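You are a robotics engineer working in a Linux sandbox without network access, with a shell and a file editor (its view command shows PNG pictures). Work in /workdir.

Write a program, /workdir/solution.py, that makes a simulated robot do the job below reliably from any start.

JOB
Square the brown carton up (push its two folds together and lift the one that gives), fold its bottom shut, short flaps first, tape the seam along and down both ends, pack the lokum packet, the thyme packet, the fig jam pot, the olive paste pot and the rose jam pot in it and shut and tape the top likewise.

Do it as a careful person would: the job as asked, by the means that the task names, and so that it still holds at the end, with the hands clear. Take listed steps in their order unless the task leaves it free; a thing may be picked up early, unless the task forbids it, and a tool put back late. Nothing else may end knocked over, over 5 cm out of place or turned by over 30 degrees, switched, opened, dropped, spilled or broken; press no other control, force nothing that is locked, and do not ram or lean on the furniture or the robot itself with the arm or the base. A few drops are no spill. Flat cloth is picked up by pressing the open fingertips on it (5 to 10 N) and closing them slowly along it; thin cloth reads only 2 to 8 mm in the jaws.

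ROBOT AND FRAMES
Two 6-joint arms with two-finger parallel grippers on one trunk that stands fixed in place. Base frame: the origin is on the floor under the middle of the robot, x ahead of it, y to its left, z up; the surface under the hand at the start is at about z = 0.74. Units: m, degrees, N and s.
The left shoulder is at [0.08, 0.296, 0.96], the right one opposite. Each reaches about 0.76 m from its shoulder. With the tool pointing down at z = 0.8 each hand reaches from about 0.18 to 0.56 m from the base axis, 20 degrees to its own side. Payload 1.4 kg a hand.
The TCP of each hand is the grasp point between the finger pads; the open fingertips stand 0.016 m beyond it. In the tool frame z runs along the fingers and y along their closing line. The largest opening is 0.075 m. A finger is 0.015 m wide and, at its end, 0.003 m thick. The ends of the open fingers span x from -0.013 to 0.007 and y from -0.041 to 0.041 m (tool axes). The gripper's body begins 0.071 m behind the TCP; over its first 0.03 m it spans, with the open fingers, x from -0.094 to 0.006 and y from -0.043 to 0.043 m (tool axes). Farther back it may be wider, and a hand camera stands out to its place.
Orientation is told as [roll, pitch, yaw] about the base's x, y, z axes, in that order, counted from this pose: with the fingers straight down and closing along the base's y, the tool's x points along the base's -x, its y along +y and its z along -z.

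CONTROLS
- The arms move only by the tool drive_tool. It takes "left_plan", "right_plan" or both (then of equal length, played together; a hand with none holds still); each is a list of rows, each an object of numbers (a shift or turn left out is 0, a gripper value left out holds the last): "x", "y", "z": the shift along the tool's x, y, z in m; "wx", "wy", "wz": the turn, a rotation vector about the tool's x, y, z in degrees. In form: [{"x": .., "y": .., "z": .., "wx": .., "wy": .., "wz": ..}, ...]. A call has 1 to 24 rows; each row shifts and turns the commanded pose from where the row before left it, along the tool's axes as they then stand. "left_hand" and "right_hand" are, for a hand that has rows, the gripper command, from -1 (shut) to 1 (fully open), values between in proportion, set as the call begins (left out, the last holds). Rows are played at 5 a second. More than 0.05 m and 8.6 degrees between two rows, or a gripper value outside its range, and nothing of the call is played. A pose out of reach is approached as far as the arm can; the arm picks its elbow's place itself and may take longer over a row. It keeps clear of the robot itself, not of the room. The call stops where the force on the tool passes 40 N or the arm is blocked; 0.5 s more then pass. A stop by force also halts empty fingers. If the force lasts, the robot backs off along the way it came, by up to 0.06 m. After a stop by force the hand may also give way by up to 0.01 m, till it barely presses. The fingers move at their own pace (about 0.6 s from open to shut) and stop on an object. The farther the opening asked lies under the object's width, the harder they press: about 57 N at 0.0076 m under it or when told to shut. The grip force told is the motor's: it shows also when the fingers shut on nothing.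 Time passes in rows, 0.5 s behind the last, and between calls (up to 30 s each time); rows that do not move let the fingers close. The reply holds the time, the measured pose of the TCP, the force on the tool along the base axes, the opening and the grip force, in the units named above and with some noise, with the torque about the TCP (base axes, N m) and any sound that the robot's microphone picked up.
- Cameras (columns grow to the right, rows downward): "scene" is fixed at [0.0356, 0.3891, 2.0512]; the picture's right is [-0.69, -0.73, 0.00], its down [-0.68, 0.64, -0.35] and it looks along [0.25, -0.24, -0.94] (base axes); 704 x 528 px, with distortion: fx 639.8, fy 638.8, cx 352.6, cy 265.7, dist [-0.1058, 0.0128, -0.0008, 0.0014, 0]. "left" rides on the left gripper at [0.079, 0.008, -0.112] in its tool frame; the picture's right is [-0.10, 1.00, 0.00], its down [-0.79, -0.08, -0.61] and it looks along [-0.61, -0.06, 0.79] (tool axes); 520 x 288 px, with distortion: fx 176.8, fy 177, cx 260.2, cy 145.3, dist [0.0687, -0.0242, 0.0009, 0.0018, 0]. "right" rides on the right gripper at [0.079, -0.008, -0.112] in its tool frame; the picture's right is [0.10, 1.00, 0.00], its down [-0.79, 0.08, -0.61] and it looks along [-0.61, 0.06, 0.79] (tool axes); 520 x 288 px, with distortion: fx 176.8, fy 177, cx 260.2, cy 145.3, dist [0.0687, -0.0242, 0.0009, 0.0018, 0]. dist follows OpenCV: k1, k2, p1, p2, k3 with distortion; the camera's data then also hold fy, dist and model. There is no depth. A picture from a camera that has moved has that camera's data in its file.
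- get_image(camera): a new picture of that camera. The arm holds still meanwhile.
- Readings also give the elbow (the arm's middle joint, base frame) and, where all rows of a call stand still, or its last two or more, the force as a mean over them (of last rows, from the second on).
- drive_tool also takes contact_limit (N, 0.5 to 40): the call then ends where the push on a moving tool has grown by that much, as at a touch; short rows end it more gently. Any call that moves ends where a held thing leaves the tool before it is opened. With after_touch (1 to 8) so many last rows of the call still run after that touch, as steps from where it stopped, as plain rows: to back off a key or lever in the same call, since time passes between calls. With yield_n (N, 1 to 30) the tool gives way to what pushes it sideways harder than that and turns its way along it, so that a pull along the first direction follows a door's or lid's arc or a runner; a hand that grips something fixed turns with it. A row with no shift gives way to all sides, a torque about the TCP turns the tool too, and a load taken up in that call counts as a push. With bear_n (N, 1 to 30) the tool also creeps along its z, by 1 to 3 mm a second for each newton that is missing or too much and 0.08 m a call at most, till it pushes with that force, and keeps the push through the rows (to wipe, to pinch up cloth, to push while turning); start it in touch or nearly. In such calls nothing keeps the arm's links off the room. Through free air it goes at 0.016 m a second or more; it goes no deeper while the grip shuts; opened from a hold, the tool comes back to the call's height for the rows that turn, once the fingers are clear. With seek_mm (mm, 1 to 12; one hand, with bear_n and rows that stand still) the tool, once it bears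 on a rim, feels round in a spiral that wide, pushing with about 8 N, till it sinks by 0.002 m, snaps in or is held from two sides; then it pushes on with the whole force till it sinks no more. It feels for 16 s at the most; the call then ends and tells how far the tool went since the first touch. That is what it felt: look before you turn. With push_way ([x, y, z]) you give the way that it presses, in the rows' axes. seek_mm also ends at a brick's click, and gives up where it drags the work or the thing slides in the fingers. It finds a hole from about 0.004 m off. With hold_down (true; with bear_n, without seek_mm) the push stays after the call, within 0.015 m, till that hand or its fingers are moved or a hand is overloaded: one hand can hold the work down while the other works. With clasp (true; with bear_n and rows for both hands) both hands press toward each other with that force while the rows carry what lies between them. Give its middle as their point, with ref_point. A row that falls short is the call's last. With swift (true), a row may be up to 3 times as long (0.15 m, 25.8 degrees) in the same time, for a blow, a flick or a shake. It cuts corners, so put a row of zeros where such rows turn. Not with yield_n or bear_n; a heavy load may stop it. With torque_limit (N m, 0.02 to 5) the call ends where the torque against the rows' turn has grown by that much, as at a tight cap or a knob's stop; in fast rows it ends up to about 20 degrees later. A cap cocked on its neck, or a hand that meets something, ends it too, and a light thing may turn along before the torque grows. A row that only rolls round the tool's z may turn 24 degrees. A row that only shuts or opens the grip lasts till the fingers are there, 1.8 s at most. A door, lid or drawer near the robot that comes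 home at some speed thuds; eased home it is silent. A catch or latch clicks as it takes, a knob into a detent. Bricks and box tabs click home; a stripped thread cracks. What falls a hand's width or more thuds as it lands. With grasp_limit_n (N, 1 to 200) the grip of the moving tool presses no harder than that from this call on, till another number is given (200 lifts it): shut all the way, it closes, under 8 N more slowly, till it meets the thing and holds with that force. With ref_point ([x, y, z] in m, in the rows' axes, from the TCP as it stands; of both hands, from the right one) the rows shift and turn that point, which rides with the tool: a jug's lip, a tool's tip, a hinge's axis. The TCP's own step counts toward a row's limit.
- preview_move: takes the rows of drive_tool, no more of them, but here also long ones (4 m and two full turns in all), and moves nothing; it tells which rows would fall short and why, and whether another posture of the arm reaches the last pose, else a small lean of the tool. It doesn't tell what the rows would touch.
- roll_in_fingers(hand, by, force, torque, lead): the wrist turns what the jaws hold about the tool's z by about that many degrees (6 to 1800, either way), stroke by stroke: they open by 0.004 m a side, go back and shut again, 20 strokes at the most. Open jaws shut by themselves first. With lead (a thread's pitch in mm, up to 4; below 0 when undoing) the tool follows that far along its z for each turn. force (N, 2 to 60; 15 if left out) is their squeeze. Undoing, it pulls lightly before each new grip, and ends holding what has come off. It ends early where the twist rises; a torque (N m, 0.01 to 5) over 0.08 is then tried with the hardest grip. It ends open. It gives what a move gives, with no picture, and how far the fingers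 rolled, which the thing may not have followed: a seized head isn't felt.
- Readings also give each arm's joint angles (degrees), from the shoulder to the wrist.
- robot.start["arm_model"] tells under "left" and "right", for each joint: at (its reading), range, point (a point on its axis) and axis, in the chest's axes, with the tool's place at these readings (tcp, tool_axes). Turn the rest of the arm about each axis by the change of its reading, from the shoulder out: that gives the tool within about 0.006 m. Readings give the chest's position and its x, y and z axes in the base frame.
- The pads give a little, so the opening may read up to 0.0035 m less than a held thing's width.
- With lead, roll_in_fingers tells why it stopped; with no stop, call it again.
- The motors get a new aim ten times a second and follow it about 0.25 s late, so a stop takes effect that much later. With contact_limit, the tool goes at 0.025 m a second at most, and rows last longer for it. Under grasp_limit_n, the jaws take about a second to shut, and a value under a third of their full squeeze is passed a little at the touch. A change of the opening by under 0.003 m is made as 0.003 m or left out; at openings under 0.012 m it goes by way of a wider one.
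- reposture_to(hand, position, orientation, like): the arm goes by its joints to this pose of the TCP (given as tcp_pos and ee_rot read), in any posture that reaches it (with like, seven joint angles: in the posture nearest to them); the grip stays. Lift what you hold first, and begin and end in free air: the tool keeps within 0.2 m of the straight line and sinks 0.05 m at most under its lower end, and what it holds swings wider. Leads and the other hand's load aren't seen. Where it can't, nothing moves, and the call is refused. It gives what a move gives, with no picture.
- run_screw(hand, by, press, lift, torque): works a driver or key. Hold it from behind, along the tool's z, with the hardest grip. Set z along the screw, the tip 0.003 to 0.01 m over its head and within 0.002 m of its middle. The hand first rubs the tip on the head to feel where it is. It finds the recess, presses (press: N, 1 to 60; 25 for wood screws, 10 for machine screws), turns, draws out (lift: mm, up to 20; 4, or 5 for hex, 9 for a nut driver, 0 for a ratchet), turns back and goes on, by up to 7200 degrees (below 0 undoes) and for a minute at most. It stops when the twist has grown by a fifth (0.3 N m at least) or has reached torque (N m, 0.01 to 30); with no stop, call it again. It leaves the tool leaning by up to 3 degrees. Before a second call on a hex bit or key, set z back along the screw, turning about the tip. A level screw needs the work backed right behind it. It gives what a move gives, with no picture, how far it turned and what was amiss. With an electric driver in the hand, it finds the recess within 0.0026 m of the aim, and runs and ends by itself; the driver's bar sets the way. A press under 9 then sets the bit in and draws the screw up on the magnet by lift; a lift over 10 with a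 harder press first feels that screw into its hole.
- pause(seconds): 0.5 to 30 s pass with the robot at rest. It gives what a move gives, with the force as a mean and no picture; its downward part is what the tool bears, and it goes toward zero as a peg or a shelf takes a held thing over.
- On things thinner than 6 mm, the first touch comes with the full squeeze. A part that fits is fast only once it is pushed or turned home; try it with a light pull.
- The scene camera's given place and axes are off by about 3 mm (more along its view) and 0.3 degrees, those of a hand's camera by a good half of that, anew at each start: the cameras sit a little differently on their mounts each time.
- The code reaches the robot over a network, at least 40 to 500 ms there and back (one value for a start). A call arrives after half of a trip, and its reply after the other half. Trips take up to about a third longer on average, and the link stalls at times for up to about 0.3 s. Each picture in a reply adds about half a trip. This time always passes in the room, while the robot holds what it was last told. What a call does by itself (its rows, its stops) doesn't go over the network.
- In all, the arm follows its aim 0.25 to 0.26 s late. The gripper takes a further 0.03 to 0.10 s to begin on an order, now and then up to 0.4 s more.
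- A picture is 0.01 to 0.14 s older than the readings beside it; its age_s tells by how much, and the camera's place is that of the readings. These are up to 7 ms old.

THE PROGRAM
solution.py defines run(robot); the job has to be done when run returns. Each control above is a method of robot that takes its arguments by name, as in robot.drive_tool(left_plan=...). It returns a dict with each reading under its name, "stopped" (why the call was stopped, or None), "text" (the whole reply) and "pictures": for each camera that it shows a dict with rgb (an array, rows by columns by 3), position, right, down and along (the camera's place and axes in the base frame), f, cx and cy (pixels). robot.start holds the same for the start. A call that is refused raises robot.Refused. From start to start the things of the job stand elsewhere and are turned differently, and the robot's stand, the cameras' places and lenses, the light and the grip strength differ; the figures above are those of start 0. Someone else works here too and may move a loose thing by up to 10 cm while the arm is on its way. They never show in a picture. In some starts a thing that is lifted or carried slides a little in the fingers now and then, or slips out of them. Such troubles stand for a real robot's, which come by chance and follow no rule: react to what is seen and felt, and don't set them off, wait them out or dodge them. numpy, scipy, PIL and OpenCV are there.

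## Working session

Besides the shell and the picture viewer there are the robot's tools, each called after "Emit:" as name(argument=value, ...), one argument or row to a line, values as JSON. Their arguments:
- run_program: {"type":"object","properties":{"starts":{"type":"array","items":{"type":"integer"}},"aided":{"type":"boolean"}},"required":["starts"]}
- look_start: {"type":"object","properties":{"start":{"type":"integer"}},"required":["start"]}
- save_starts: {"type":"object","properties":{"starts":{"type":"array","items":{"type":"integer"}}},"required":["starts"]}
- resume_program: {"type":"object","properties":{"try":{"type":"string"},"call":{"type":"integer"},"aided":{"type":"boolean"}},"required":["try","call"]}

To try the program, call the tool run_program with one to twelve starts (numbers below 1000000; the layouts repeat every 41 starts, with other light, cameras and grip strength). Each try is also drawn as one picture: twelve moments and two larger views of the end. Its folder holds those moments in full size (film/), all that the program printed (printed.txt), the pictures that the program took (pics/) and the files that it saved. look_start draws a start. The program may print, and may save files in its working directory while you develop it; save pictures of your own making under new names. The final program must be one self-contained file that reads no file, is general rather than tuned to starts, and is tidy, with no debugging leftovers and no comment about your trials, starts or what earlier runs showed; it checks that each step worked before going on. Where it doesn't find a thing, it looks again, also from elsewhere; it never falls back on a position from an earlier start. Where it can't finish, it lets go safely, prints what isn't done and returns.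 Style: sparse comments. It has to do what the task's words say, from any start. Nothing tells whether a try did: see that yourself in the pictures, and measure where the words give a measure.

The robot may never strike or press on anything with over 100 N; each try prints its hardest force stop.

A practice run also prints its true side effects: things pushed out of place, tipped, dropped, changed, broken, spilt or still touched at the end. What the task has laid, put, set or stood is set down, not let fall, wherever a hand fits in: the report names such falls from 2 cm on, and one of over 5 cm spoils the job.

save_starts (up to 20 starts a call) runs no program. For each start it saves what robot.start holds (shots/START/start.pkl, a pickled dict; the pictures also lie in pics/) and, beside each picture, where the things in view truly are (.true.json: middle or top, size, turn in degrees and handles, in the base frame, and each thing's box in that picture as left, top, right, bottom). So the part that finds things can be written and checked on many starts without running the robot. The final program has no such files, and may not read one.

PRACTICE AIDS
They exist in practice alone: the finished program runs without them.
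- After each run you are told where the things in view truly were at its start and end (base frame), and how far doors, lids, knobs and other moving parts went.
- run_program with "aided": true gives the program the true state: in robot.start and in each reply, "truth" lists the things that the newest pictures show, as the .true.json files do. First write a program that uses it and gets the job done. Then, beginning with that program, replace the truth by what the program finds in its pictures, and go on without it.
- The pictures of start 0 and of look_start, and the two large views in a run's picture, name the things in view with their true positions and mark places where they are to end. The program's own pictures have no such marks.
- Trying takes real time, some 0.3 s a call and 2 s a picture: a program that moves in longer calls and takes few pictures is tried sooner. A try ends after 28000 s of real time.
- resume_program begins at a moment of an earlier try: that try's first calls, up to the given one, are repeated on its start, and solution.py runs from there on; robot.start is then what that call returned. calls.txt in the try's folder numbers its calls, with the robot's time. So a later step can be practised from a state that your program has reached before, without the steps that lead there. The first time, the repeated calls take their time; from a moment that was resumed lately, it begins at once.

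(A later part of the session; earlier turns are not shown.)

```bash
cd /workdir; cat table.py room.py
```

```text
from work import *

# ---------------------------------------------------------------- setting the table in order

ROLLER = V(0.142, -0.057, 0)
GUN_BALLS = np.array([[x, -0.023, 0, 0.019] for x in np.linspace(-0.14, -0.02, 6)]
                     + [[0.037 + 0.03 * cosd(a), 0.003 + 0.03 * sind(a), 0, 0.034] for a in range(0, 360, 60)]
                     + [[0.13, -0.047, -0.012, 0.022], [0.13, -0.047, 0.012, 0.022], [0.1, -0.04, 0, 0.03]])
HOLD = V(-0.003, 0, 0.006)


def gun_grip(along, lean, flip):
    """The tool in the gun's axes; with a flip of 1 its camera faces the roller."""
    return tip_at(V(along, -0.023, -0.018), axes(V(sind(lean), 0, -cosd(lean)), x=flip * X))


TAPING_GRIP = gun_grip(-0.045, 15, 1)


def back(pose, by):
    return pose @ Pose((0, 0, -by))


def carried(place, start, goal):
    """Where a place gets to on a thing that goes from start to goal."""
    return place_of(on_table(*goal) @ on_table(*start).inv() @ on_table(*place))


def good_grips(name, place):
    """The ways to take a good, as azimuth and lean."""
    azimuths = range(-180, 180, 15) if GOODS[name][2] else (place[2], place[2] + 180)
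    radial = heading(place[:2] - V(0.06, 0.3))
    return [(azimuth, lean) for azimuth in azimuths if abs(wrap(azimuth - radial)) < 112 for lean in range(0, 36, 5)]


def good_grip(name, place, azimuth, lean):
    """Packets are taken beyond their middle, so that the hand stays clear of the carton's near wall."""
    _, half, is_round = GOODS[name]
    point = standing_good(name, place).p + (half[2] - 0.011) * Z + 0.018 * (not is_round) * rz(azimuth)[:, 0]
    return tip_at(point, leaning(azimuth, lean), HOLD)


class Tidier(Worker):
    def look_round(self):
        views = self.survey()
        self.front = find_front(views)
        leaflet = self.seek('leaflet', 'right', lambda views: find_leaflet(views, self.front), V(self.front + 0.42, -0.15), views)
        self.things['unknown'][1:], self.things['leaflet'] = [], leaflet_boxes(leaflet)
        self.rear = leaflet[0] + (leaflet[1] + 0.08) * np.tan(np.radians(leaflet[2]))
        self.carton = flat_carton(self.seek('carton', 'right', find_flat, V(self.front + 0.2, -0.2), views))
        self.locate('tape gun', 'right', views, V(self.front + 0.25, -0.55), 0.27)
        self.locate('lokum packet', 'left', views, V(self.front + 0.28, 0.2), 0.36)
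        self.watch('left', ring(V(*self.places['lokum packet'][:2], TABLE), 0.15, 0.03), 0.36)
        close = self.views('scene', 'left')
        self.locate('tray', 'left', views + close, self.places['lokum packet'], 0.12)
        for name in GOODS:
            self.locate(name, 'left', close, self.places['tray'], 0.13)
        self.homes = dict(self.places)
        self.ground = chart(views + close, 'wood', 0)
        for place, half in [(self.carton.place, V(0.12, 0.17)), *((place, BULK[name]) for name, place in self.places.items())]:
            self.ground[(abs(on_table(*place).inv() @ GRID)[..., :2] < half[:2] + 0.012).all(-1)] = 1
        del self.things['unknown']
        self.plan_spots()

    def plan_spots(self):
        self.flat_spot = V(np.clip(self.rear - 0.132, 0.412, max(0.44, self.front + 0.155)), -0.09, 0)
        self.fold_spot = V(max(self.front + 0.09, 0.41), -0.12, 0)
        self.tape_spot = V(np.clip(self.rear - 0.13, 0.41, 0.44), -0.06, 35)
        x = np.clip(self.front + 0.105, 0.37, 0.43)
        y = 0.3 - np.sqrt(0.467 ** 2 - (x - 0.06) ** 2)
        self.pack_spot = V(x, y, heading(V(x - 0.06, y - 0.3)) + 90)

    def spots(self, name, turns, skip, around=0.24):
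        """Places for a thing on the bare table, clear of the others and of the work on the carton; the nearest first."""
        here, half = self.places[name], BULK[name]
        work = [(on_table(*self.flat_spot), V(0.135, 0.19, 0.1)), (on_table(*self.tape_spot), V(0.09, 0.16, 0.1)),
                (on_table(*self.pack_spot), V(0.085, 0.115, 0.1))]
        others, work = self.space(skip=('table', name, *skip)), Space(work)
        footprint = box_balls(Pose((0, 0, 0.01)), V(*half[:2], 0.001), 0.012)
        shifts = np.arange(-around, around + 0.01, 0.02)
        for shift in sorted(product(shifts, shifts, turns), key=lambda d: np.hypot(d[0], d[1]) + 0.0006 * abs(d[2])):
            balls = placed(on_table(*here + shift), footprint)
            if lookup(self.ground, (balls[None, :, 1::-1] - GRID[0, 0, 1::-1]) / CELL).clip(-0.5, 0.5).mean() > 0.36:
                if work.clearance(balls).min() > -0.004 and others.clearance(balls).min() > 0.002:
                    yield here + shift

    def slide(self, hand, name, goal, grips, grip, width, least, along=()):
        """Pinches a loose thing and slides it to a place, with the things along that stand on it."""
        def aims(option):
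            way = self.slide_way(tuple(self.places[name]), tuple(goal), tuple(BULK[name]), (name, *along))
            poses = [on_table(*place) @ grip(*option) for place in way]
            return [poses[0] + 0.06 * Z, *poses, poses[-1] + 0.06 * Z]

        def look():
            before = self.places[name]
            self.locate(name, hand)
            if name == 'tray':
                self.places[name][2] = before[2] + wrap(self.places[name][2] - before[2], 180)
            for other in along:
                self.places[other] = carried(self.places[other], before, self.places[name])

        for attempt in range(5):
            miss = self.places[name] - goal
            if np.hypot(*miss[:2]) < 0.018 and abs(wrap(miss[2])) < 7:
                return
            if attempt == 4:
                raise Trouble(f'the {name} does not get to its place')
            way = aims(self.approach(hand, grips(), aims, width, look, space=self.space(hand, (name, *along)), cost=lambda option: 0.1 * abs(option[1])))
            self.reach(hand, way[1] + 0.02 * Z)
            self.reach(hand, way[1], speed=0.04)
            start = self.places[name]
            if self.rig.jaws(hand, 0, 40) > least:
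                bias = self.follow(hand, [Aim(pose, 0.5 * Z) for pose in way[2:-1] + way[-2:-1]], speed=0.08)
                self.move(hand, way[-2] + bias / 2)
                for other in (name, *along):
                    self.places[other] = carried(self.places[other], start, goal)
            self.rig.jaws(hand, width)
            self.move(hand, self.arms[hand].aim.pose + 0.06 * Z, speed=0.1)
            look()

    def slide_gun(self, goal):
        grips = list(product((-0.05, -0.08, -0.11), (10, 25, 35, 45), (-1, 1)))
        self.slide('right', 'tape gun', goal, lambda: grips, lambda *way: Pose(0.029 * Z) @ gun_grip(*way), 0.06, 0.015)

    def slide_tray(self, goal):
        def grip(wall, lean, along, flip):
            return Pose(R=rz(wall)) @ tip_at(V(TRAY[wall % 180 // 90] - 0.002, along, 0.006), rx(lean) @ rz(90 * flip) @ DOWN)

        def grips():
            frame, goods = on_table(*self.places['tray']), Space([TOP] + [(on_table(*self.places[name]), BULK[name]) for name in inside])
            ways = [(wall, lean, along * (TRAY[1 - wall % 180 // 90] - 0.025), flip) for wall in range(0, 360, 90)
                    for lean in range(-45, 46, 15) for along in (0, -0.5, 0.5, -1, 1) for flip in (1, -1)]
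            return [way for way in ways if np.delete(goods.clearance(placed(frame @ grip(*way), hand_balls(0.024))), FINGERTIPS).min() > -0.003
                    and all(np.linalg.norm((frame @ grip(*way)).p[:2] - self.places[name][:2]) > 0.045 for name in inside)]

        inside = [name for name in GOODS if name in self.places]
        self.slide('left', 'tray', goal, grips, grip, 0.024, 0.0008, inside)

    def clear_tray(self):
        """Brings the goods within reach and the tray out of the way."""
        def in_reach(place, most):
            goods = {name: carried(self.places[name], self.places['tray'], place) for name in GOODS}
            return all(any(self.left.room(good_grip(name, at, *way)) > 8 for way in good_grips(name, at) if way[1] == most - 10 * (not GOODS[name][2]))
                       for name, at in goods.items())

        for place in self.spots('tray', range(-90, 91, 15), GOODS):
            if in_reach(place, 30):
                return self.slide_tray(place)
        raise Trouble('there is no room for the tray')

    def drag(self, goal, height, spots, half):
        """Drags the carton along with the open fingertips pressed on it."""
        def aims(option):
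            x, y, roll, lean = option
            way = self.slide_way(tuple(self.carton.place), tuple(goal), half, ())
            poses = [on_table(*place) @ tip_at(V(x, y, height), leaning(roll, lean)) for place in way]
            return [poses[0] + 0.07 * Z, *poses, poses[-1] + 0.05 * Z]

        options = [(*spot, roll, lean) for spot in spots for roll in range(0, 360, 30) for lean in (0, 15, 30)]
        for attempt in range(6):
            miss = self.carton.place - goal
            if np.hypot(*miss[:2]) < 0.02 and abs(wrap(miss[2])) < 7:
                return
            if attempt == 5:
                raise Trouble('the carton does not get to its place')
            way = aims(self.approach('right', options, aims, 0.075, lambda: self.see('scene', 'right'),
                                     cost=lambda option: 100 * np.hypot(*option[:2]) + 0.15 * option[3]))
            self.move('right', way[1] + 0.012 * Z, speed=0.1)
            self.move('right', way[1], Aim(way[1], -8 * Z), speed=0.04, wait=1)
            touch = self.right.pose
            self.follow('right', [Aim(pose, -8 * Z) for pose in way[2:-1] + way[-2:-1]], speed=0.07)
            self.carton = self.carton.but(carried(self.carton.place, place_of(Pose(touch.p, touch.R @ way[1].R.T)),
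                                                  place_of(Pose(self.right.pose.p, self.right.pose.R @ way[1].R.T))))
            self.move('right', Aim(self.right.pose, -4 * Z), self.right.pose + 0.07 * Z, speed=0.1)
            self.see('scene', 'right')
from eyes import *

# ---------------------------------------------------------------- the things on the table

TRAY = V(0.135, 0.075, 0.008)
# Colour, half sizes, and whether it is round.
GOODS = {
    'lokum packet': ('purple', V(0.04, 0.023, 0.015), False),
    'thyme packet': ('yellow', V(0.035, 0.022, 0.017), False),
    'fig jam pot': ('amber', V(0.023, 0.023, 0.0215), True),
    'olive paste pot': ('green', V(0.023, 0.023, 0.0215), True),
    'rose jam pot': ('white', V(0.023, 0.023, 0.0215), True),
}
# Half the length, half the width, and the height.
BULK = {'tray': V(0.135, 0.075, 0.012), 'tape gun': V(0.154, 0.065, 0.058),
        **{name: half * V(0.88, 0.88, 2) + 0.004 * Z if is_round else half * V(1, 1, 2) + 0.004 * Z for name, (_, half, is_round) in GOODS.items()}}


def find_front(views):
    """The table's front edge."""
    votes = chart(views, 'wood', 0)[:, abs(GRID[0, :, 1] + 0.3) < 0.35]
    return GRID[np.cumsum(np.percentile(votes, 70, axis=1))[:80].argmin(), 0, 0]


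def leaflet_face(x):
    return [(on_table(*x) @ Pose(R=ry(-61)) @ Pose((0.152, 0, 0)), V(0.152, 0.212, 0.001))]


def leaflet_boxes(x):
    return [(leaflet_face(x)[0][0], V(0.156, 0.216, 0.005)), (on_table(*x) @ Pose((0.13, 0, 0)), V(0.08, 0.216, 0.09))]


def find_leaflet(views, front):
    def foot(u, v):
        return patch(u - 0.012, v, 0.012, 0.21) - 0.5 * patch(u + 0.012, v, 0.012, 0.21) - 0.5 * patch(u - 0.004, abs(v) - 0.23, 0.008, 0.016)

    x, score = search([(chart(views, 'pale', 0), foot)], range(-36, 37, 4), abs(GRID[..., 0] - front - 0.42) < 0.2)
    x = climb(lambda x: overlap(views, [('pale', Boxes(leaflet_face(x)).corners())])[0], x, (0.004, 0.008, 2), 1)[0]
    return fit_edges(views, leaflet_face, x, V(0.01, 0.02, 3))[0] if score > 0.3 else None


def gun_parts(pose):
    return [('red', [pose @ (CORNERS * V(0.064, 0.011, 0.015) + V(-0.086, -0.023, 0))]),
            ('orange', [pose @ ring(V(0.037, 0.003, 0), 0.053, -0.024, 0.024)]),
            ('red', [pose @ ring(V(0.037, 0.003, 0), 0.036, 0.025)])]


def lying_gun(x):
    return on_table(*x) + 0.029 * Z


def find_gun(views, allowed):
    red, orange = chart(views, 'red', 0.045), chart(views, 'orange', 0.045)
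    x, score = search([(red, lambda u, v: patch(u + 0.086, v + 0.023, 0.06, 0.011, 0.012)),
                       (orange, lambda u, v: spot(u - 0.037, v - 0.003, 0.053, 0.016))], range(-180, 180, 6), allowed)
    if score < 0.25:
        return None
    return climb(lambda x: overlap(views, gun_parts(lying_gun(x)))[0], x, (0.004, 0.004, 2))[0]


def good_part(name, pose):
    colour, half, is_round = GOODS[name]
    return [(colour, [pose @ (ring(V(0, 0, 0), half[0], half[2] - 0.01, half[2]) if is_round else CORNERS * half)])]


def standing_good(name, x, foot=0.004):
    return on_table(*x) + (foot + GOODS[name][1][2]) * Z


def find_good(views, name, allowed):
    colour, half, is_round = GOODS[name]
    votes = chart(views, colour, 0.002 + 2 * half[2])
    if is_round:
        x, score = search([(votes, lambda u, v: spot(u, v, half[0], 0.012))], [0], allowed)
    else:
        x, score = search([(ndi.grey_closing(votes, 7), lambda u, v: patch(u, v, *half[:2], 0.016))], range(0, 180, 10), allowed)
    if score < 0.2:
        return None
    return climb(lambda x: overlap(views, good_part(name, standing_good(name, x)))[0], x, (0.003, 0.003, 4 * (not is_round)), 3)[0]


def near(point, radius):
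    return np.linalg.norm(GRID[..., :2] - point[:2], axis=-1) < radius


def find_tray(views, allowed):
    x, score = search([(-chart(views, 'wood', 0.01), lambda u, v: patch(u, v, *TRAY[:2], 0.02))], range(0, 180, 4), allowed)
    return x if score > 0.4 else None


def find_thing(views, name, allowed):
    return find_good(views, name, allowed) if name in GOODS else (find_tray if name == 'tray' else find_gun)(views, allowed)


def fit_carton(views, carton, loose=()):
    spread = V(0.008, 0.008, 4, 3, 6, 6, 6, 6)
    return Carton(carton.stance, fit_edges(views, lambda x: Carton(carton.stance, x).plates(), carton.state, spread)[0])
```

```bash
cd /workdir; cat sight.py eyes.py
```

```text
from plan import *

# ---------------------------------------------------------------- pictures

CORNERS = np.array([[a, b, c] for a in (-1, 1) for b in (-1, 1) for c in (-1, 1)], float)


def tones(rgb):
    """Brightness, redness and yellowness."""
    r, g, b = np.moveaxis(np.log(rgb + np.float32(3)), -1, 0)
    return np.stack([(r + g + b) / 3, r - b, g - (r + b) / 2], -1)


def over(x, level, soft):
    return np.clip(0.5 + (x - level) / (2 * soft), 0, 1)


def under(x, level, soft):
    return 1 - over(x, level, soft)


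def card_colour(light, red, yellow):
    doubt = np.maximum(over(red, 0.4, 0.1), under(light, -1.1, 0.2))
    return 0.5 * doubt + (1 - doubt) * over(red, -0.2, 0.06) * over(yellow, 0.035, 0.025) * under(yellow, 0.22, 0.04)


# Each takes brightness, redness and yellowness, counted from those of the table.
COLOURS = {
    'card': card_colour,
    'wood': lambda light, red, yellow: over(red, -0.3, 0.06) * under(red, 0.22, 0.06) * under(abs(yellow), 0.04, 0.02),
    'pale': lambda light, red, yellow: over(light, 0.3, 0.15) * under(red, -0.2, 0.06) * under(abs(yellow - 0.04), 0.08, 0.03),
    'white': lambda light, red, yellow: over(light, 0.66, 0.12) * under(red, -0.35, 0.05) * under(abs(yellow - 0.015), 0.04, 0.02),
    'purple': lambda light, red, yellow: under(yellow, -0.22, 0.12) * under(red, -0.25, 0.15),
    'yellow': lambda light, red, yellow: over(yellow - 0.3 * red, 0.15, 0.04) * over(red, 0.1, 0.2),
    'green': lambda light, red, yellow: over(yellow, 0.17, 0.08) * under(red - yellow, -0.5, 0.1),
    'amber': lambda light, red, yellow: over(yellow, 0.11, 0.04) * under(yellow - 0.3 * red, 0.15, 0.03) * over(red, 0.02, 0.1),
    'pink': lambda light, red, yellow: under(yellow, -0.12, 0.06) * over(red, -0.2, 0.1),
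    'red': lambda light, red, yellow: under(yellow, -0.18, 0.1) * over(red, 0.1, 0.15),
    'orange': lambda light, red, yellow: over(red, 0.25, 0.1) * over(yellow, -0.12, 0.1),
}


def lookup(image, uv, outside=0):
    flat = np.float32(uv).reshape(-1, uv.shape[-2], 2)
    out = cv2.remap(image, flat, None, cv2.INTER_LINEAR, borderValue=[outside] * 4)
    return out.reshape(uv.shape[:-1] + image.shape[2:])


class View:
    """A picture with its camera's true pose; `free` is 0 where the robot hides the room."""

    def __init__(self, camera, picture, pose, balls, wood):
        self.camera, self.pose, self.rgb, self.wood = camera, pose, picture['rgb'], wood
        self.f = V(picture['f'], picture.get('fy', picture['f']))
        self.centre = V(picture['cx'], picture['cy'])
        self.lens = np.array(picture.get('dist', np.zeros(5)), float)
        self.matrix = np.array([[self.f[0], 0, self.centre[0]], [0, self.f[1], self.centre[1]], [0, 0, 1]])
        self.tone = tones(cv2.GaussianBlur(self.rgb.astype(np.float32), (0, 0), 0.7))
        robot = np.zeros(self.rgb.shape[:2], np.uint8)
        for ball in balls:
            ray = ball[:3] - pose.p
            if np.linalg.norm(ray) > 1.5 * ball[3] + 0.012 and ray @ pose.R[:, 2] > 0.02:
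                across = axes(ray, x=V(0.36, 0.48, 0.8))[:, :2] * (1.15 * ball[3] + 0.006 + 0.012 * np.linalg.norm(ray))
                rim = self.project(ball[:3] + np.array([across @ V(cosd(a), sind(a)) for a in range(0, 360, 30)]), True)
                cv2.fillConvexPoly(robot, np.int32(rim), 1)
        grey = ndi.binary_opening(cv2.GaussianBlur(self.tone[..., 1], (0, 0), 1) < 0.3) | (self.tone[..., 0] < 2.6)
        self.free = np.float32(~ndi.binary_dilation((robot > 0) & grey, iterations=3))
        self.free[[0, 1, -2, -1]] = self.free[:, [0, 1, -2, -1]] = 0
        self.kept = {}

    def project(self, points, clamp=False):
        local = (points - self.pose.p) @ self.pose.R
        xy = local[..., :2] / np.maximum(local[..., 2:], 1e-3)
        r2 = (xy ** 2).sum(-1, keepdims=True)
        k1, k2, p1, p2, k3 = self.lens
        near = np.minimum(r2, 3.0)
        bent = xy * (1 + near * (k1 + near * (k2 + near * k3)))
        bent = bent + (r2 < 3) * (2 * xy * (xy @ V(p2, p1))[..., None] + near * V(p2, p1))
        uv = np.clip(bent * self.f + self.centre, -4000, 4000)
        return uv if clamp else np.where(local[..., 2:] > 0.02, uv, -99)

    def rays(self, uv):
        flat = cv2.undistortPointsIter(np.float64(uv).reshape(-1, 1, 2), self.matrix, self.lens, None, None, (3, 30, 1e-9))
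        local = np.column_stack([flat.reshape(-1, 2), np.ones(len(flat))])
        return local / np.linalg.norm(local, axis=1, keepdims=True)

    def vote(self, kind):
        """From -1 to 1: whether each pixel has the colour of that kind of thing."""
        if kind not in self.kept:
            tone = self.tone - self.wood[self.camera]
            if kind in ('card', 'wood'):
                tone[..., 2] = cv2.GaussianBlur(tone[..., 2], (0, 0), 1.2)
            self.kept[kind] = np.float32(COLOURS[kind](*np.moveaxis(tone, -1, 0)) * 2 - 1) * self.free
        return self.kept[kind]

    def slopes(self):
        if 'slopes' not in self.kept:
            grain = V(0.02, 0.025, 0.02) + V(0.3, 0.6, 0.6) * np.exp(-self.tone[..., :1])
            self.kept['slopes'] = [np.float32(cv2.Sobel(self.tone, -1, *d, scale=1 / 8) / grain) for d in ((1, 0), (0, 1))]
        return self.kept['slopes']

    def contrast(self, uv, normal, offsets):
        """How strong an edge of that normal is, at each offset from each place: 0 to 1."""
        along = normal[:, ::-1] * V(-1, 1)
        grid = (uv[:, None, None] + offsets[:, None, None] * normal[:, None, None]
                + np.linspace(-3.5, 3.5, 5)[:, None] * along[:, None, None]).reshape(len(uv), -1, 2)
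        across, down = (lookup(s, grid).reshape(len(uv), -1, 5, 3).mean(2) for s in self.slopes())
        power = ((across * normal[:, :1, None] + down * normal[:, 1:, None]) ** 2).sum(-1)
        aside = ((across * along[:, :1, None] + down * along[:, 1:, None]) ** 2).sum(-1)
        free = lookup(self.free, uv[:, None] + offsets[:, None] * normal[:, None])
        return np.sqrt(power) * free * power / (power + 3 * aside + 1e-6)


# ---------------------------------------------------------------- fitting models of boxes to edges

class Boxes:
    def __init__(self, boxes):
        boxes = list(boxes)
        self.p = np.array([pose.p for pose, _ in boxes])
        self.R = np.array([pose.R for pose, _ in boxes])
        self.half = np.array([half for _, half in boxes])

    def place(self, index, local):
        return self.p[index] + np.einsum('nij,nj->ni', self.R[index], local * self.half[index])

    def corners(self):
        return self.p[:, None] + np.einsum('bij,bcj->bci', self.R, CORNERS * self.half[:, None])

    def hide(self, eye, points):
        start = np.einsum('bi,bij->bj', eye - self.p, self.R)
        way = np.einsum('ni,bij->nbj', points - eye, self.R) + 1e-12
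        reach = np.abs((self.half - 0.0003) / way)
        enter, leave = (-start / way - reach).max(2), (-start / way + reach).min(2)
        return ((enter < leave) & (enter < 0.998) & (leave > 0)).any(1)

    def outline(self, view, step=0.009):
        """Points on the boxes' contours that the view shows: box, place in it, and the edge's axis."""
        facing = np.einsum('bi,bij->bj', view.pose.p - self.p, self.R) / self.half
        found = []
        for b, half in enumerate(self.half):
            for axis in np.flatnonzero(half > step / 2):
                i, j = (axis + 1) % 3, (axis + 2) % 3
                count = int(2 * half[axis] / step)
                for s, t in ((-1, -1), (-1, 1), (1, -1), (1, 1)):
                    if (s * facing[b, i] > 1) != (t * facing[b, j] > 1):
                        part = np.empty((count, 5))
                        part[:, [i, j, 3, 4]] = s, t, b, axis
                        part[:, axis] = (2 * np.arange(count) + 1) / count - 1
                        found.append(part)
        found = np.vstack(found)
        index, local, axis = found[:, 3].astype(int), found[:, :3], found[:, 4].astype(int)
        points = self.place(index, local)
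        uv = view.project(points)
        along = view.project(points + 0.002 * self.R[index, :, axis]) - uv
        size = np.linalg.norm(along, axis=1)
        keep = (lookup(view.free, uv[None])[0] > 0.99) & (size > 0.2) & (size < 20)
        keep[keep] = ~self.hide(view.pose.p, points[keep])
        return index[keep], local[keep], uv[keep], along[keep, ::-1] * V(-1, 1) / size[keep, None]


def edge_terms(view, model, blur):
    """Contour points, how each one's shift shows in the picture, how far off an edge is seen, and the trust in that."""
    index, local, uv, normal = model.outline(view)
    if len(uv) < 5:
        return None
    pixels = max(0.8, blur * view.f[0] / np.linalg.norm(model.p.mean(0) - view.pose.p))
    offsets = np.arange(-2.5 * pixels - 1.5, 2.5 * pixels + 1.6, 0.5)
    strength = view.contrast(uv, normal, offsets)
    before, here, after = strength[:, :-2], strength[:, 1:-1], strength[:, 2:]
    peak = (here > before) & (here >= after)
    place = offsets[1:-1] + 0.25 * (before - after) / np.minimum(before + after - 2 * here, -1e-6) * peak
    weight = peak * here ** 2.5 / (here ** 2 + 1) * np.exp(-0.5 * (place / pixels) ** 2)
    total = weight.sum(1)
    trust = total / (total + 0.3)
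    scale = np.sqrt(trust) / (2 * pixels)
    points = model.place(index, local)
    slope = np.column_stack([((view.project(points + 1e-4 * e) - uv) * normal).sum(1) / 1e-4 for e in np.eye(3)])
    return index, local, slope * scale[:, None], (weight * place).sum(1) / (total + 1e-9) * scale, trust


def fit_edges(views, build, x, spread, blurs=(0.005, 0.004, 0.003, 0.002, 0.0015, 0.001, 0.001)):
    """Refines the parameters x of the boxes build(x). Also gives the share of their edges that was found."""
    prior, x = np.array(x, float), np.array(x, float)
    for blur in blurs:
        model = Boxes(build(x))
        nudged = [Boxes(build(x + 0.01 * step)) for step in np.diag(spread)]
        H, pull, trusts = np.eye(len(x)), (prior - x) / spread, []
        for index, local, slope, offset, trust in filter(None, (edge_terms(view, model, blur) for view in views)):
            points = model.place(index, local)
            J = 100 * np.column_stack([((other.place(index, local) - points) * slope).sum(1) for other in nudged])
            H, pull, trusts = H + J.T @ J, pull + J.T @ offset, trusts + list(trust)
        x += spread * np.linalg.solve(H, pull) * (1.4 if blur > 0.001 else 1)
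    return x, np.mean(trusts or [0])


# ---------------------------------------------------------------- fitting coloured shapes

def ring(centre, radius, *heights):
    a = np.arange(0, 360, 20)
    return np.vstack([np.column_stack([radius * cosd(a), radius * sind(a), 0 * a + z]) for z in heights]) + centre


def overlap(views, parts):
    """The votes inside the parts' outlines, and the pixels seen there. A part is a colour and its convex lumps."""
    votes = seen = 0
    for view in views:
        for kind, lumps in parts:
            hulls = [uv for uv in map(view.project, lumps) if (uv != -99).all()]
            if not hulls:
                continue
            low = np.int32(np.maximum(np.vstack(hulls).min(0), 0))
            high = np.int32(np.minimum(np.vstack(hulls).max(0) + 2, view.free.shape[::-1]))
            if (high > low).all():
                mask = np.zeros((high - low)[::-1], np.uint8)
                for uv in hulls:
                    cv2.fillConvexPoly(mask, cv2.convexHull(np.int32(16 * (uv - low))), 1, shift=4)
                window = np.s_[low[1]:high[1], low[0]:high[0]]
                votes += cv2.sumElems(view.vote(kind)[window] * mask)[0]
                seen += cv2.sumElems(view.free[window] * mask)[0]
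    return votes, seen


def climb(score, x, step, halvings=4):
    x, step = np.array(x, float), np.array(step, float)
    best = score(x)
    for _ in range(halvings + 1):
        for _ in range(15):
            before = best
            for move in np.vstack([np.diag(step), -np.diag(step)]):
                while (new := score(x + move)) > best:
                    x, best = x + move, new
            if best == before:
                break
        step = step / 2
    return x, best


CELL = 0.004
GRID = np.stack(np.meshgrid(np.arange(0.05, 1.05, CELL), np.arange(-0.95, 0.85, CELL), [0.0], indexing='ij'), -1)[:, :, 0]


def chart(views, kind, height):
    """The votes for a colour over the table, as seen at that height."""
    points = GRID + (TABLE + height) * Z
    votes, weights = 0, 1e-4
    for view in views:
        uv, way = view.project(points), view.pose.p - points
        far = np.linalg.norm(way, axis=-1)
        weight = (np.maximum(way[..., 2], 0) / far) ** 2 * np.minimum(view.f[0] / far / 500, 1) ** 2
        votes, weights = votes + weight * lookup(view.vote(kind), uv), weights + weight * lookup(view.free, uv)
    return np.float32(votes / (weights + 0.01))


def search(layers, yaws, allowed=1):
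    """Where flat patterns fit their charts best. A layer is a chart and a function from x, y to weights."""
    x, y = np.meshgrid(*[np.arange(-62, 63) * CELL] * 2, indexing='ij')
    best = (-np.inf,)
    for yaw in yaws:
        total = 0
        for votes, pattern in layers:
            kernel = np.float32(pattern(x * cosd(yaw) + y * sind(yaw), y * cosd(yaw) - x * sind(yaw)))
            total = total + cv2.filter2D(votes, -1, kernel / np.abs(kernel).sum(), borderType=cv2.BORDER_CONSTANT)
        total = np.where(allowed, total / len(layers), -2)
        cell = np.unravel_index(total.argmax(), total.shape)
        best = max(best, (total[cell], *GRID[cell][:2], yaw))
    return V(*best[1:]), best[0]


def patch(x, y, half_x, half_y, rim=0.0):
    """1 inside a rectangle, and as much in all below 0 on a rim round it."""
    inside = (abs(x) < half_x) & (abs(y) < half_y)
    around = (abs(x) < half_x + rim) & (abs(y) < half_y + rim) & ~inside
    return inside / inside.sum() - around / max(around.sum(), 1)


def spot(x, y, radius, rim):
    inside, around = np.hypot(x, y) < radius, abs(np.hypot(x, y) - radius - rim / 2) < rim / 2
    return inside / inside.sum() - around / around.sum()
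from sight import *

# ---------------------------------------------------------------- the cameras, and finding the arms' errors

SCENE_SPREAD = V(0.3, 0.3, 0.3, 0.003, 0.003, 0.004)


def given_pose(picture):
    R = np.column_stack([picture['right'], picture['down'], picture['along']])
    return Pose(picture['position'], Rotation.from_matrix(R).as_matrix())


class Eyes:
    def __init__(self, rig):
        self.rig = rig
        pictures = rig.robot.start['pictures']
        self.mounts = {hand: arm.said.inv() @ given_pose(pictures[hand]) for hand, arm in rig.arms.items()}
        self.scene, self.scene_errors = given_pose(pictures['scene']), np.zeros(6)
        self.wood = {camera: V(4.1, 0.55, -0.02) for camera in pictures}

    def mount(self, hand):
        errors = self.rig.arms[hand].errors
        return self.mounts[hand] @ Pose(errors[14:], turn(errors[11:14]))

    def place(self, camera, joints):
        if camera == 'scene':
            return self.scene @ Pose(self.scene_errors[3:], turn(self.scene_errors[:3]))
        arm = self.rig.arms[camera]
        return arm.forward(joints + arm.errors[:6]) @ self.mount(camera)

    def view(self, camera, picture=None):
        picture = picture or self.rig.robot.get_image(camera=camera)['pictures'][camera]
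        arms = self.rig.arms
        joints = None if camera == 'scene' else arms[camera].joints - arms[camera].errors[:6]
        balls = np.vstack([arm_balls(arm, arm.joints, hand_balls(arm.width)) for arm in arms.values()])
        view = View(camera, picture, self.place(camera, joints), balls, self.wood)
        view.joints = joints
        return view

    def learn_wood(self, views):
        points = GRID[70:150:2, 100:350:2] + TABLE * Z
        for camera in self.wood:
            tone = np.vstack([lookup(view.tone, view.project(points)).reshape(-1, 3) for view in views if view.camera == camera])
            tone = tone[(abs(tone[:, 1] - 0.55) < 0.17) & (abs(tone[:, 2] + 0.02) < 0.06) & (tone[:, 0] > 3.3)]
            for width in (0.04, 0.03):
                if len(tone) > 50:
                    self.wood[camera] = np.median(tone[abs(tone[:, 2] - self.wood[camera][2]) < width], axis=0)
        for view in views:
            view.kept.clear()

    def set_errors(self, x, views):
        self.rig.left.calibrate(x[:17])
        self.rig.right.calibrate(x[17:34])
        self.scene_errors = x[34:40]
        for view in views:
            view.pose = self.place(view.camera, view.joints)

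    def calibrate(self, views, matches, widths, flat=None):
        """Makes the views agree on the room's features and, if given, on the flat carton's edges."""
        spread = np.r_[ARM_SPREAD, ARM_SPREAD, SCENE_SPREAD, 0.02, 0.02, 5]
        x = np.r_[self.rig.left.errors, self.rig.right.errors, self.scene_errors, np.zeros(3)]
        first, second, rays_a, rays_b = matches
        for width in widths:
            poses, moves = [view.pose for view in views], np.zeros((len(views), 6, len(x)))
            for k, step in enumerate(np.diag(spread)[:40]):
                self.set_errors(x + 0.01 * step, views)
                for n, (view, pose) in enumerate(zip(views, poses)):
                    spin = view.pose.R @ pose.R.T
                    moves[n, :, k] = 100 * np.r_[spin[2, 1], spin[0, 2], spin[1, 0], view.pose.p - pose.p]
            self.set_errors(x, views)
            R, p = np.array([pose.R for pose in poses]), np.array([pose.p for pose in poses])
            a, b = np.einsum('nij,nj->ni', R[first], rays_a), np.einsum('nij,nj->ni', R[second], rays_b)
            t = p[second] - p[first]
            ta, tb, ab = np.cross(t, a), np.cross(t, b), np.cross(a, b)
            size = np.sqrt((ta ** 2 + tb ** 2).sum(1, keepdims=True)) + 1e-9
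            miss = (ab * t).sum(1, keepdims=True) / size
            shift = ab - miss / size * (np.cross(a, ta) + np.cross(b, tb))
            on_a = np.hstack([np.cross(a, -tb - miss / size * np.cross(ta, t)), -shift]) / size
            on_b = np.hstack([np.cross(b, ta - miss / size * np.cross(tb, t)), shift]) / size
            weight = (np.linalg.norm(t, axis=1, keepdims=True) > 0.03) / (1 + (miss / width) ** 2) / max(0.008, width)
            J = [weight * (np.einsum('ni,nik->nk', on_a, moves[first]) + np.einsum('ni,nik->nk', on_b, moves[second]))]
            want = [-(weight * miss)[:, 0]]
            if flat is not None:
                model = Boxes(flat_carton(flat + x[40:]).plates())
                for n, view in enumerate(views):
                    if terms := edge_terms(view, model, width / 3):
                        points, slope = model.place(*terms[:2]), terms[2]
                        rows = -np.hstack([np.cross(points - view.pose.p, slope), slope]) @ moves[n]
                        spin = np.radians(np.cross(points - model.p.mean(0), slope)[:, 2])
                        rows[:, 40:] = np.column_stack([slope[:, :2], spin]) * spread[40:]
                        J, want = J + [rows], want + [terms[3]]
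            J, want = np.vstack(J), np.concatenate(want)
            x = x + spread * np.linalg.solve(J.T @ J + np.eye(len(x)), J.T @ want - x / spread)
            self.set_errors(x, views)
        return np.mean(np.abs(miss) < 0.006)


def match_features(views):
    sift = cv2.SIFT_create(contrastThreshold=0.015, enable_precise_upscale=True)
    found, matches = [], []
    for view in views:
        keys, marks = sift.detectAndCompute(cv2.cvtColor(view.rgb, cv2.COLOR_RGB2GRAY), np.uint8(view.free))
        found.append((view.rays([key.pt for key in keys]), np.sqrt(marks / marks.sum(1, keepdims=True))) if len(keys) > 9 else None)
    for i, j in zip(*np.triu_indices(len(views), 1)):
        if found[i] and found[j]:
            likeness = found[i][1] @ found[j][1].T
            best, top = likeness.argmax(1), np.partition(likeness, -2, axis=1)[:, -2:]
            sure = np.flatnonzero((likeness.argmax(0)[best] == np.arange(len(best))) & (1 - top[:, 1] < 0.55 * (1 - top[:, 0])))
            if len(sure) >= 6:
                matches += [(i, j, found[i][0][k], found[j][0][best[k]]) for k in sure]
    return [np.array(column) for column in zip(*matches)]


def flat_carton(x):
    return Carton('lying', [*x, 2, 0, 0, 0, 0])


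def find_flat(views):
    """x, y and yaw of the flat carton, or None."""
    x, score = search([(chart(views, 'card', 0.008), lambda u, v: patch(u, v, 0.12, 0.17, 0.02))], range(0, 180, 5))
    if score < 0.3:
        return None
    x = climb(lambda x: overlap(views, [('card', [on_table(*x) @ (CORNERS * V(0.12, 0.17, 0.004) + 0.004 * Z)])])[0], x, (0.004, 0.004, 2), 2)[0]

    def slots(x):
        lines = on_table(*x) @ np.array([[[s * u, v + 0.03, 0.01] for s in (-1, 1) for u in np.linspace(0.06, 0.11, 8)]
                                        for v in np.linspace(-0.012, 0.012, 17)])
        depth = [np.nanmean(np.where(lookup(view.free, uv) > 0.99, lookup(view.tone, uv)[..., 0], np.nan), axis=1)
                 for view in views for uv in [view.project(lines)] if (lookup(view.free, uv) > 0.99).mean(1).min() > 0.3]
        return sum(np.median(light) - light.min() for light in depth)

    x = max(x, x - V(0, 0, 180), key=slots)
    return fit_edges(views, lambda x: flat_carton(x).plates(), x, V(0.01, 0.01, 3))[0]
```

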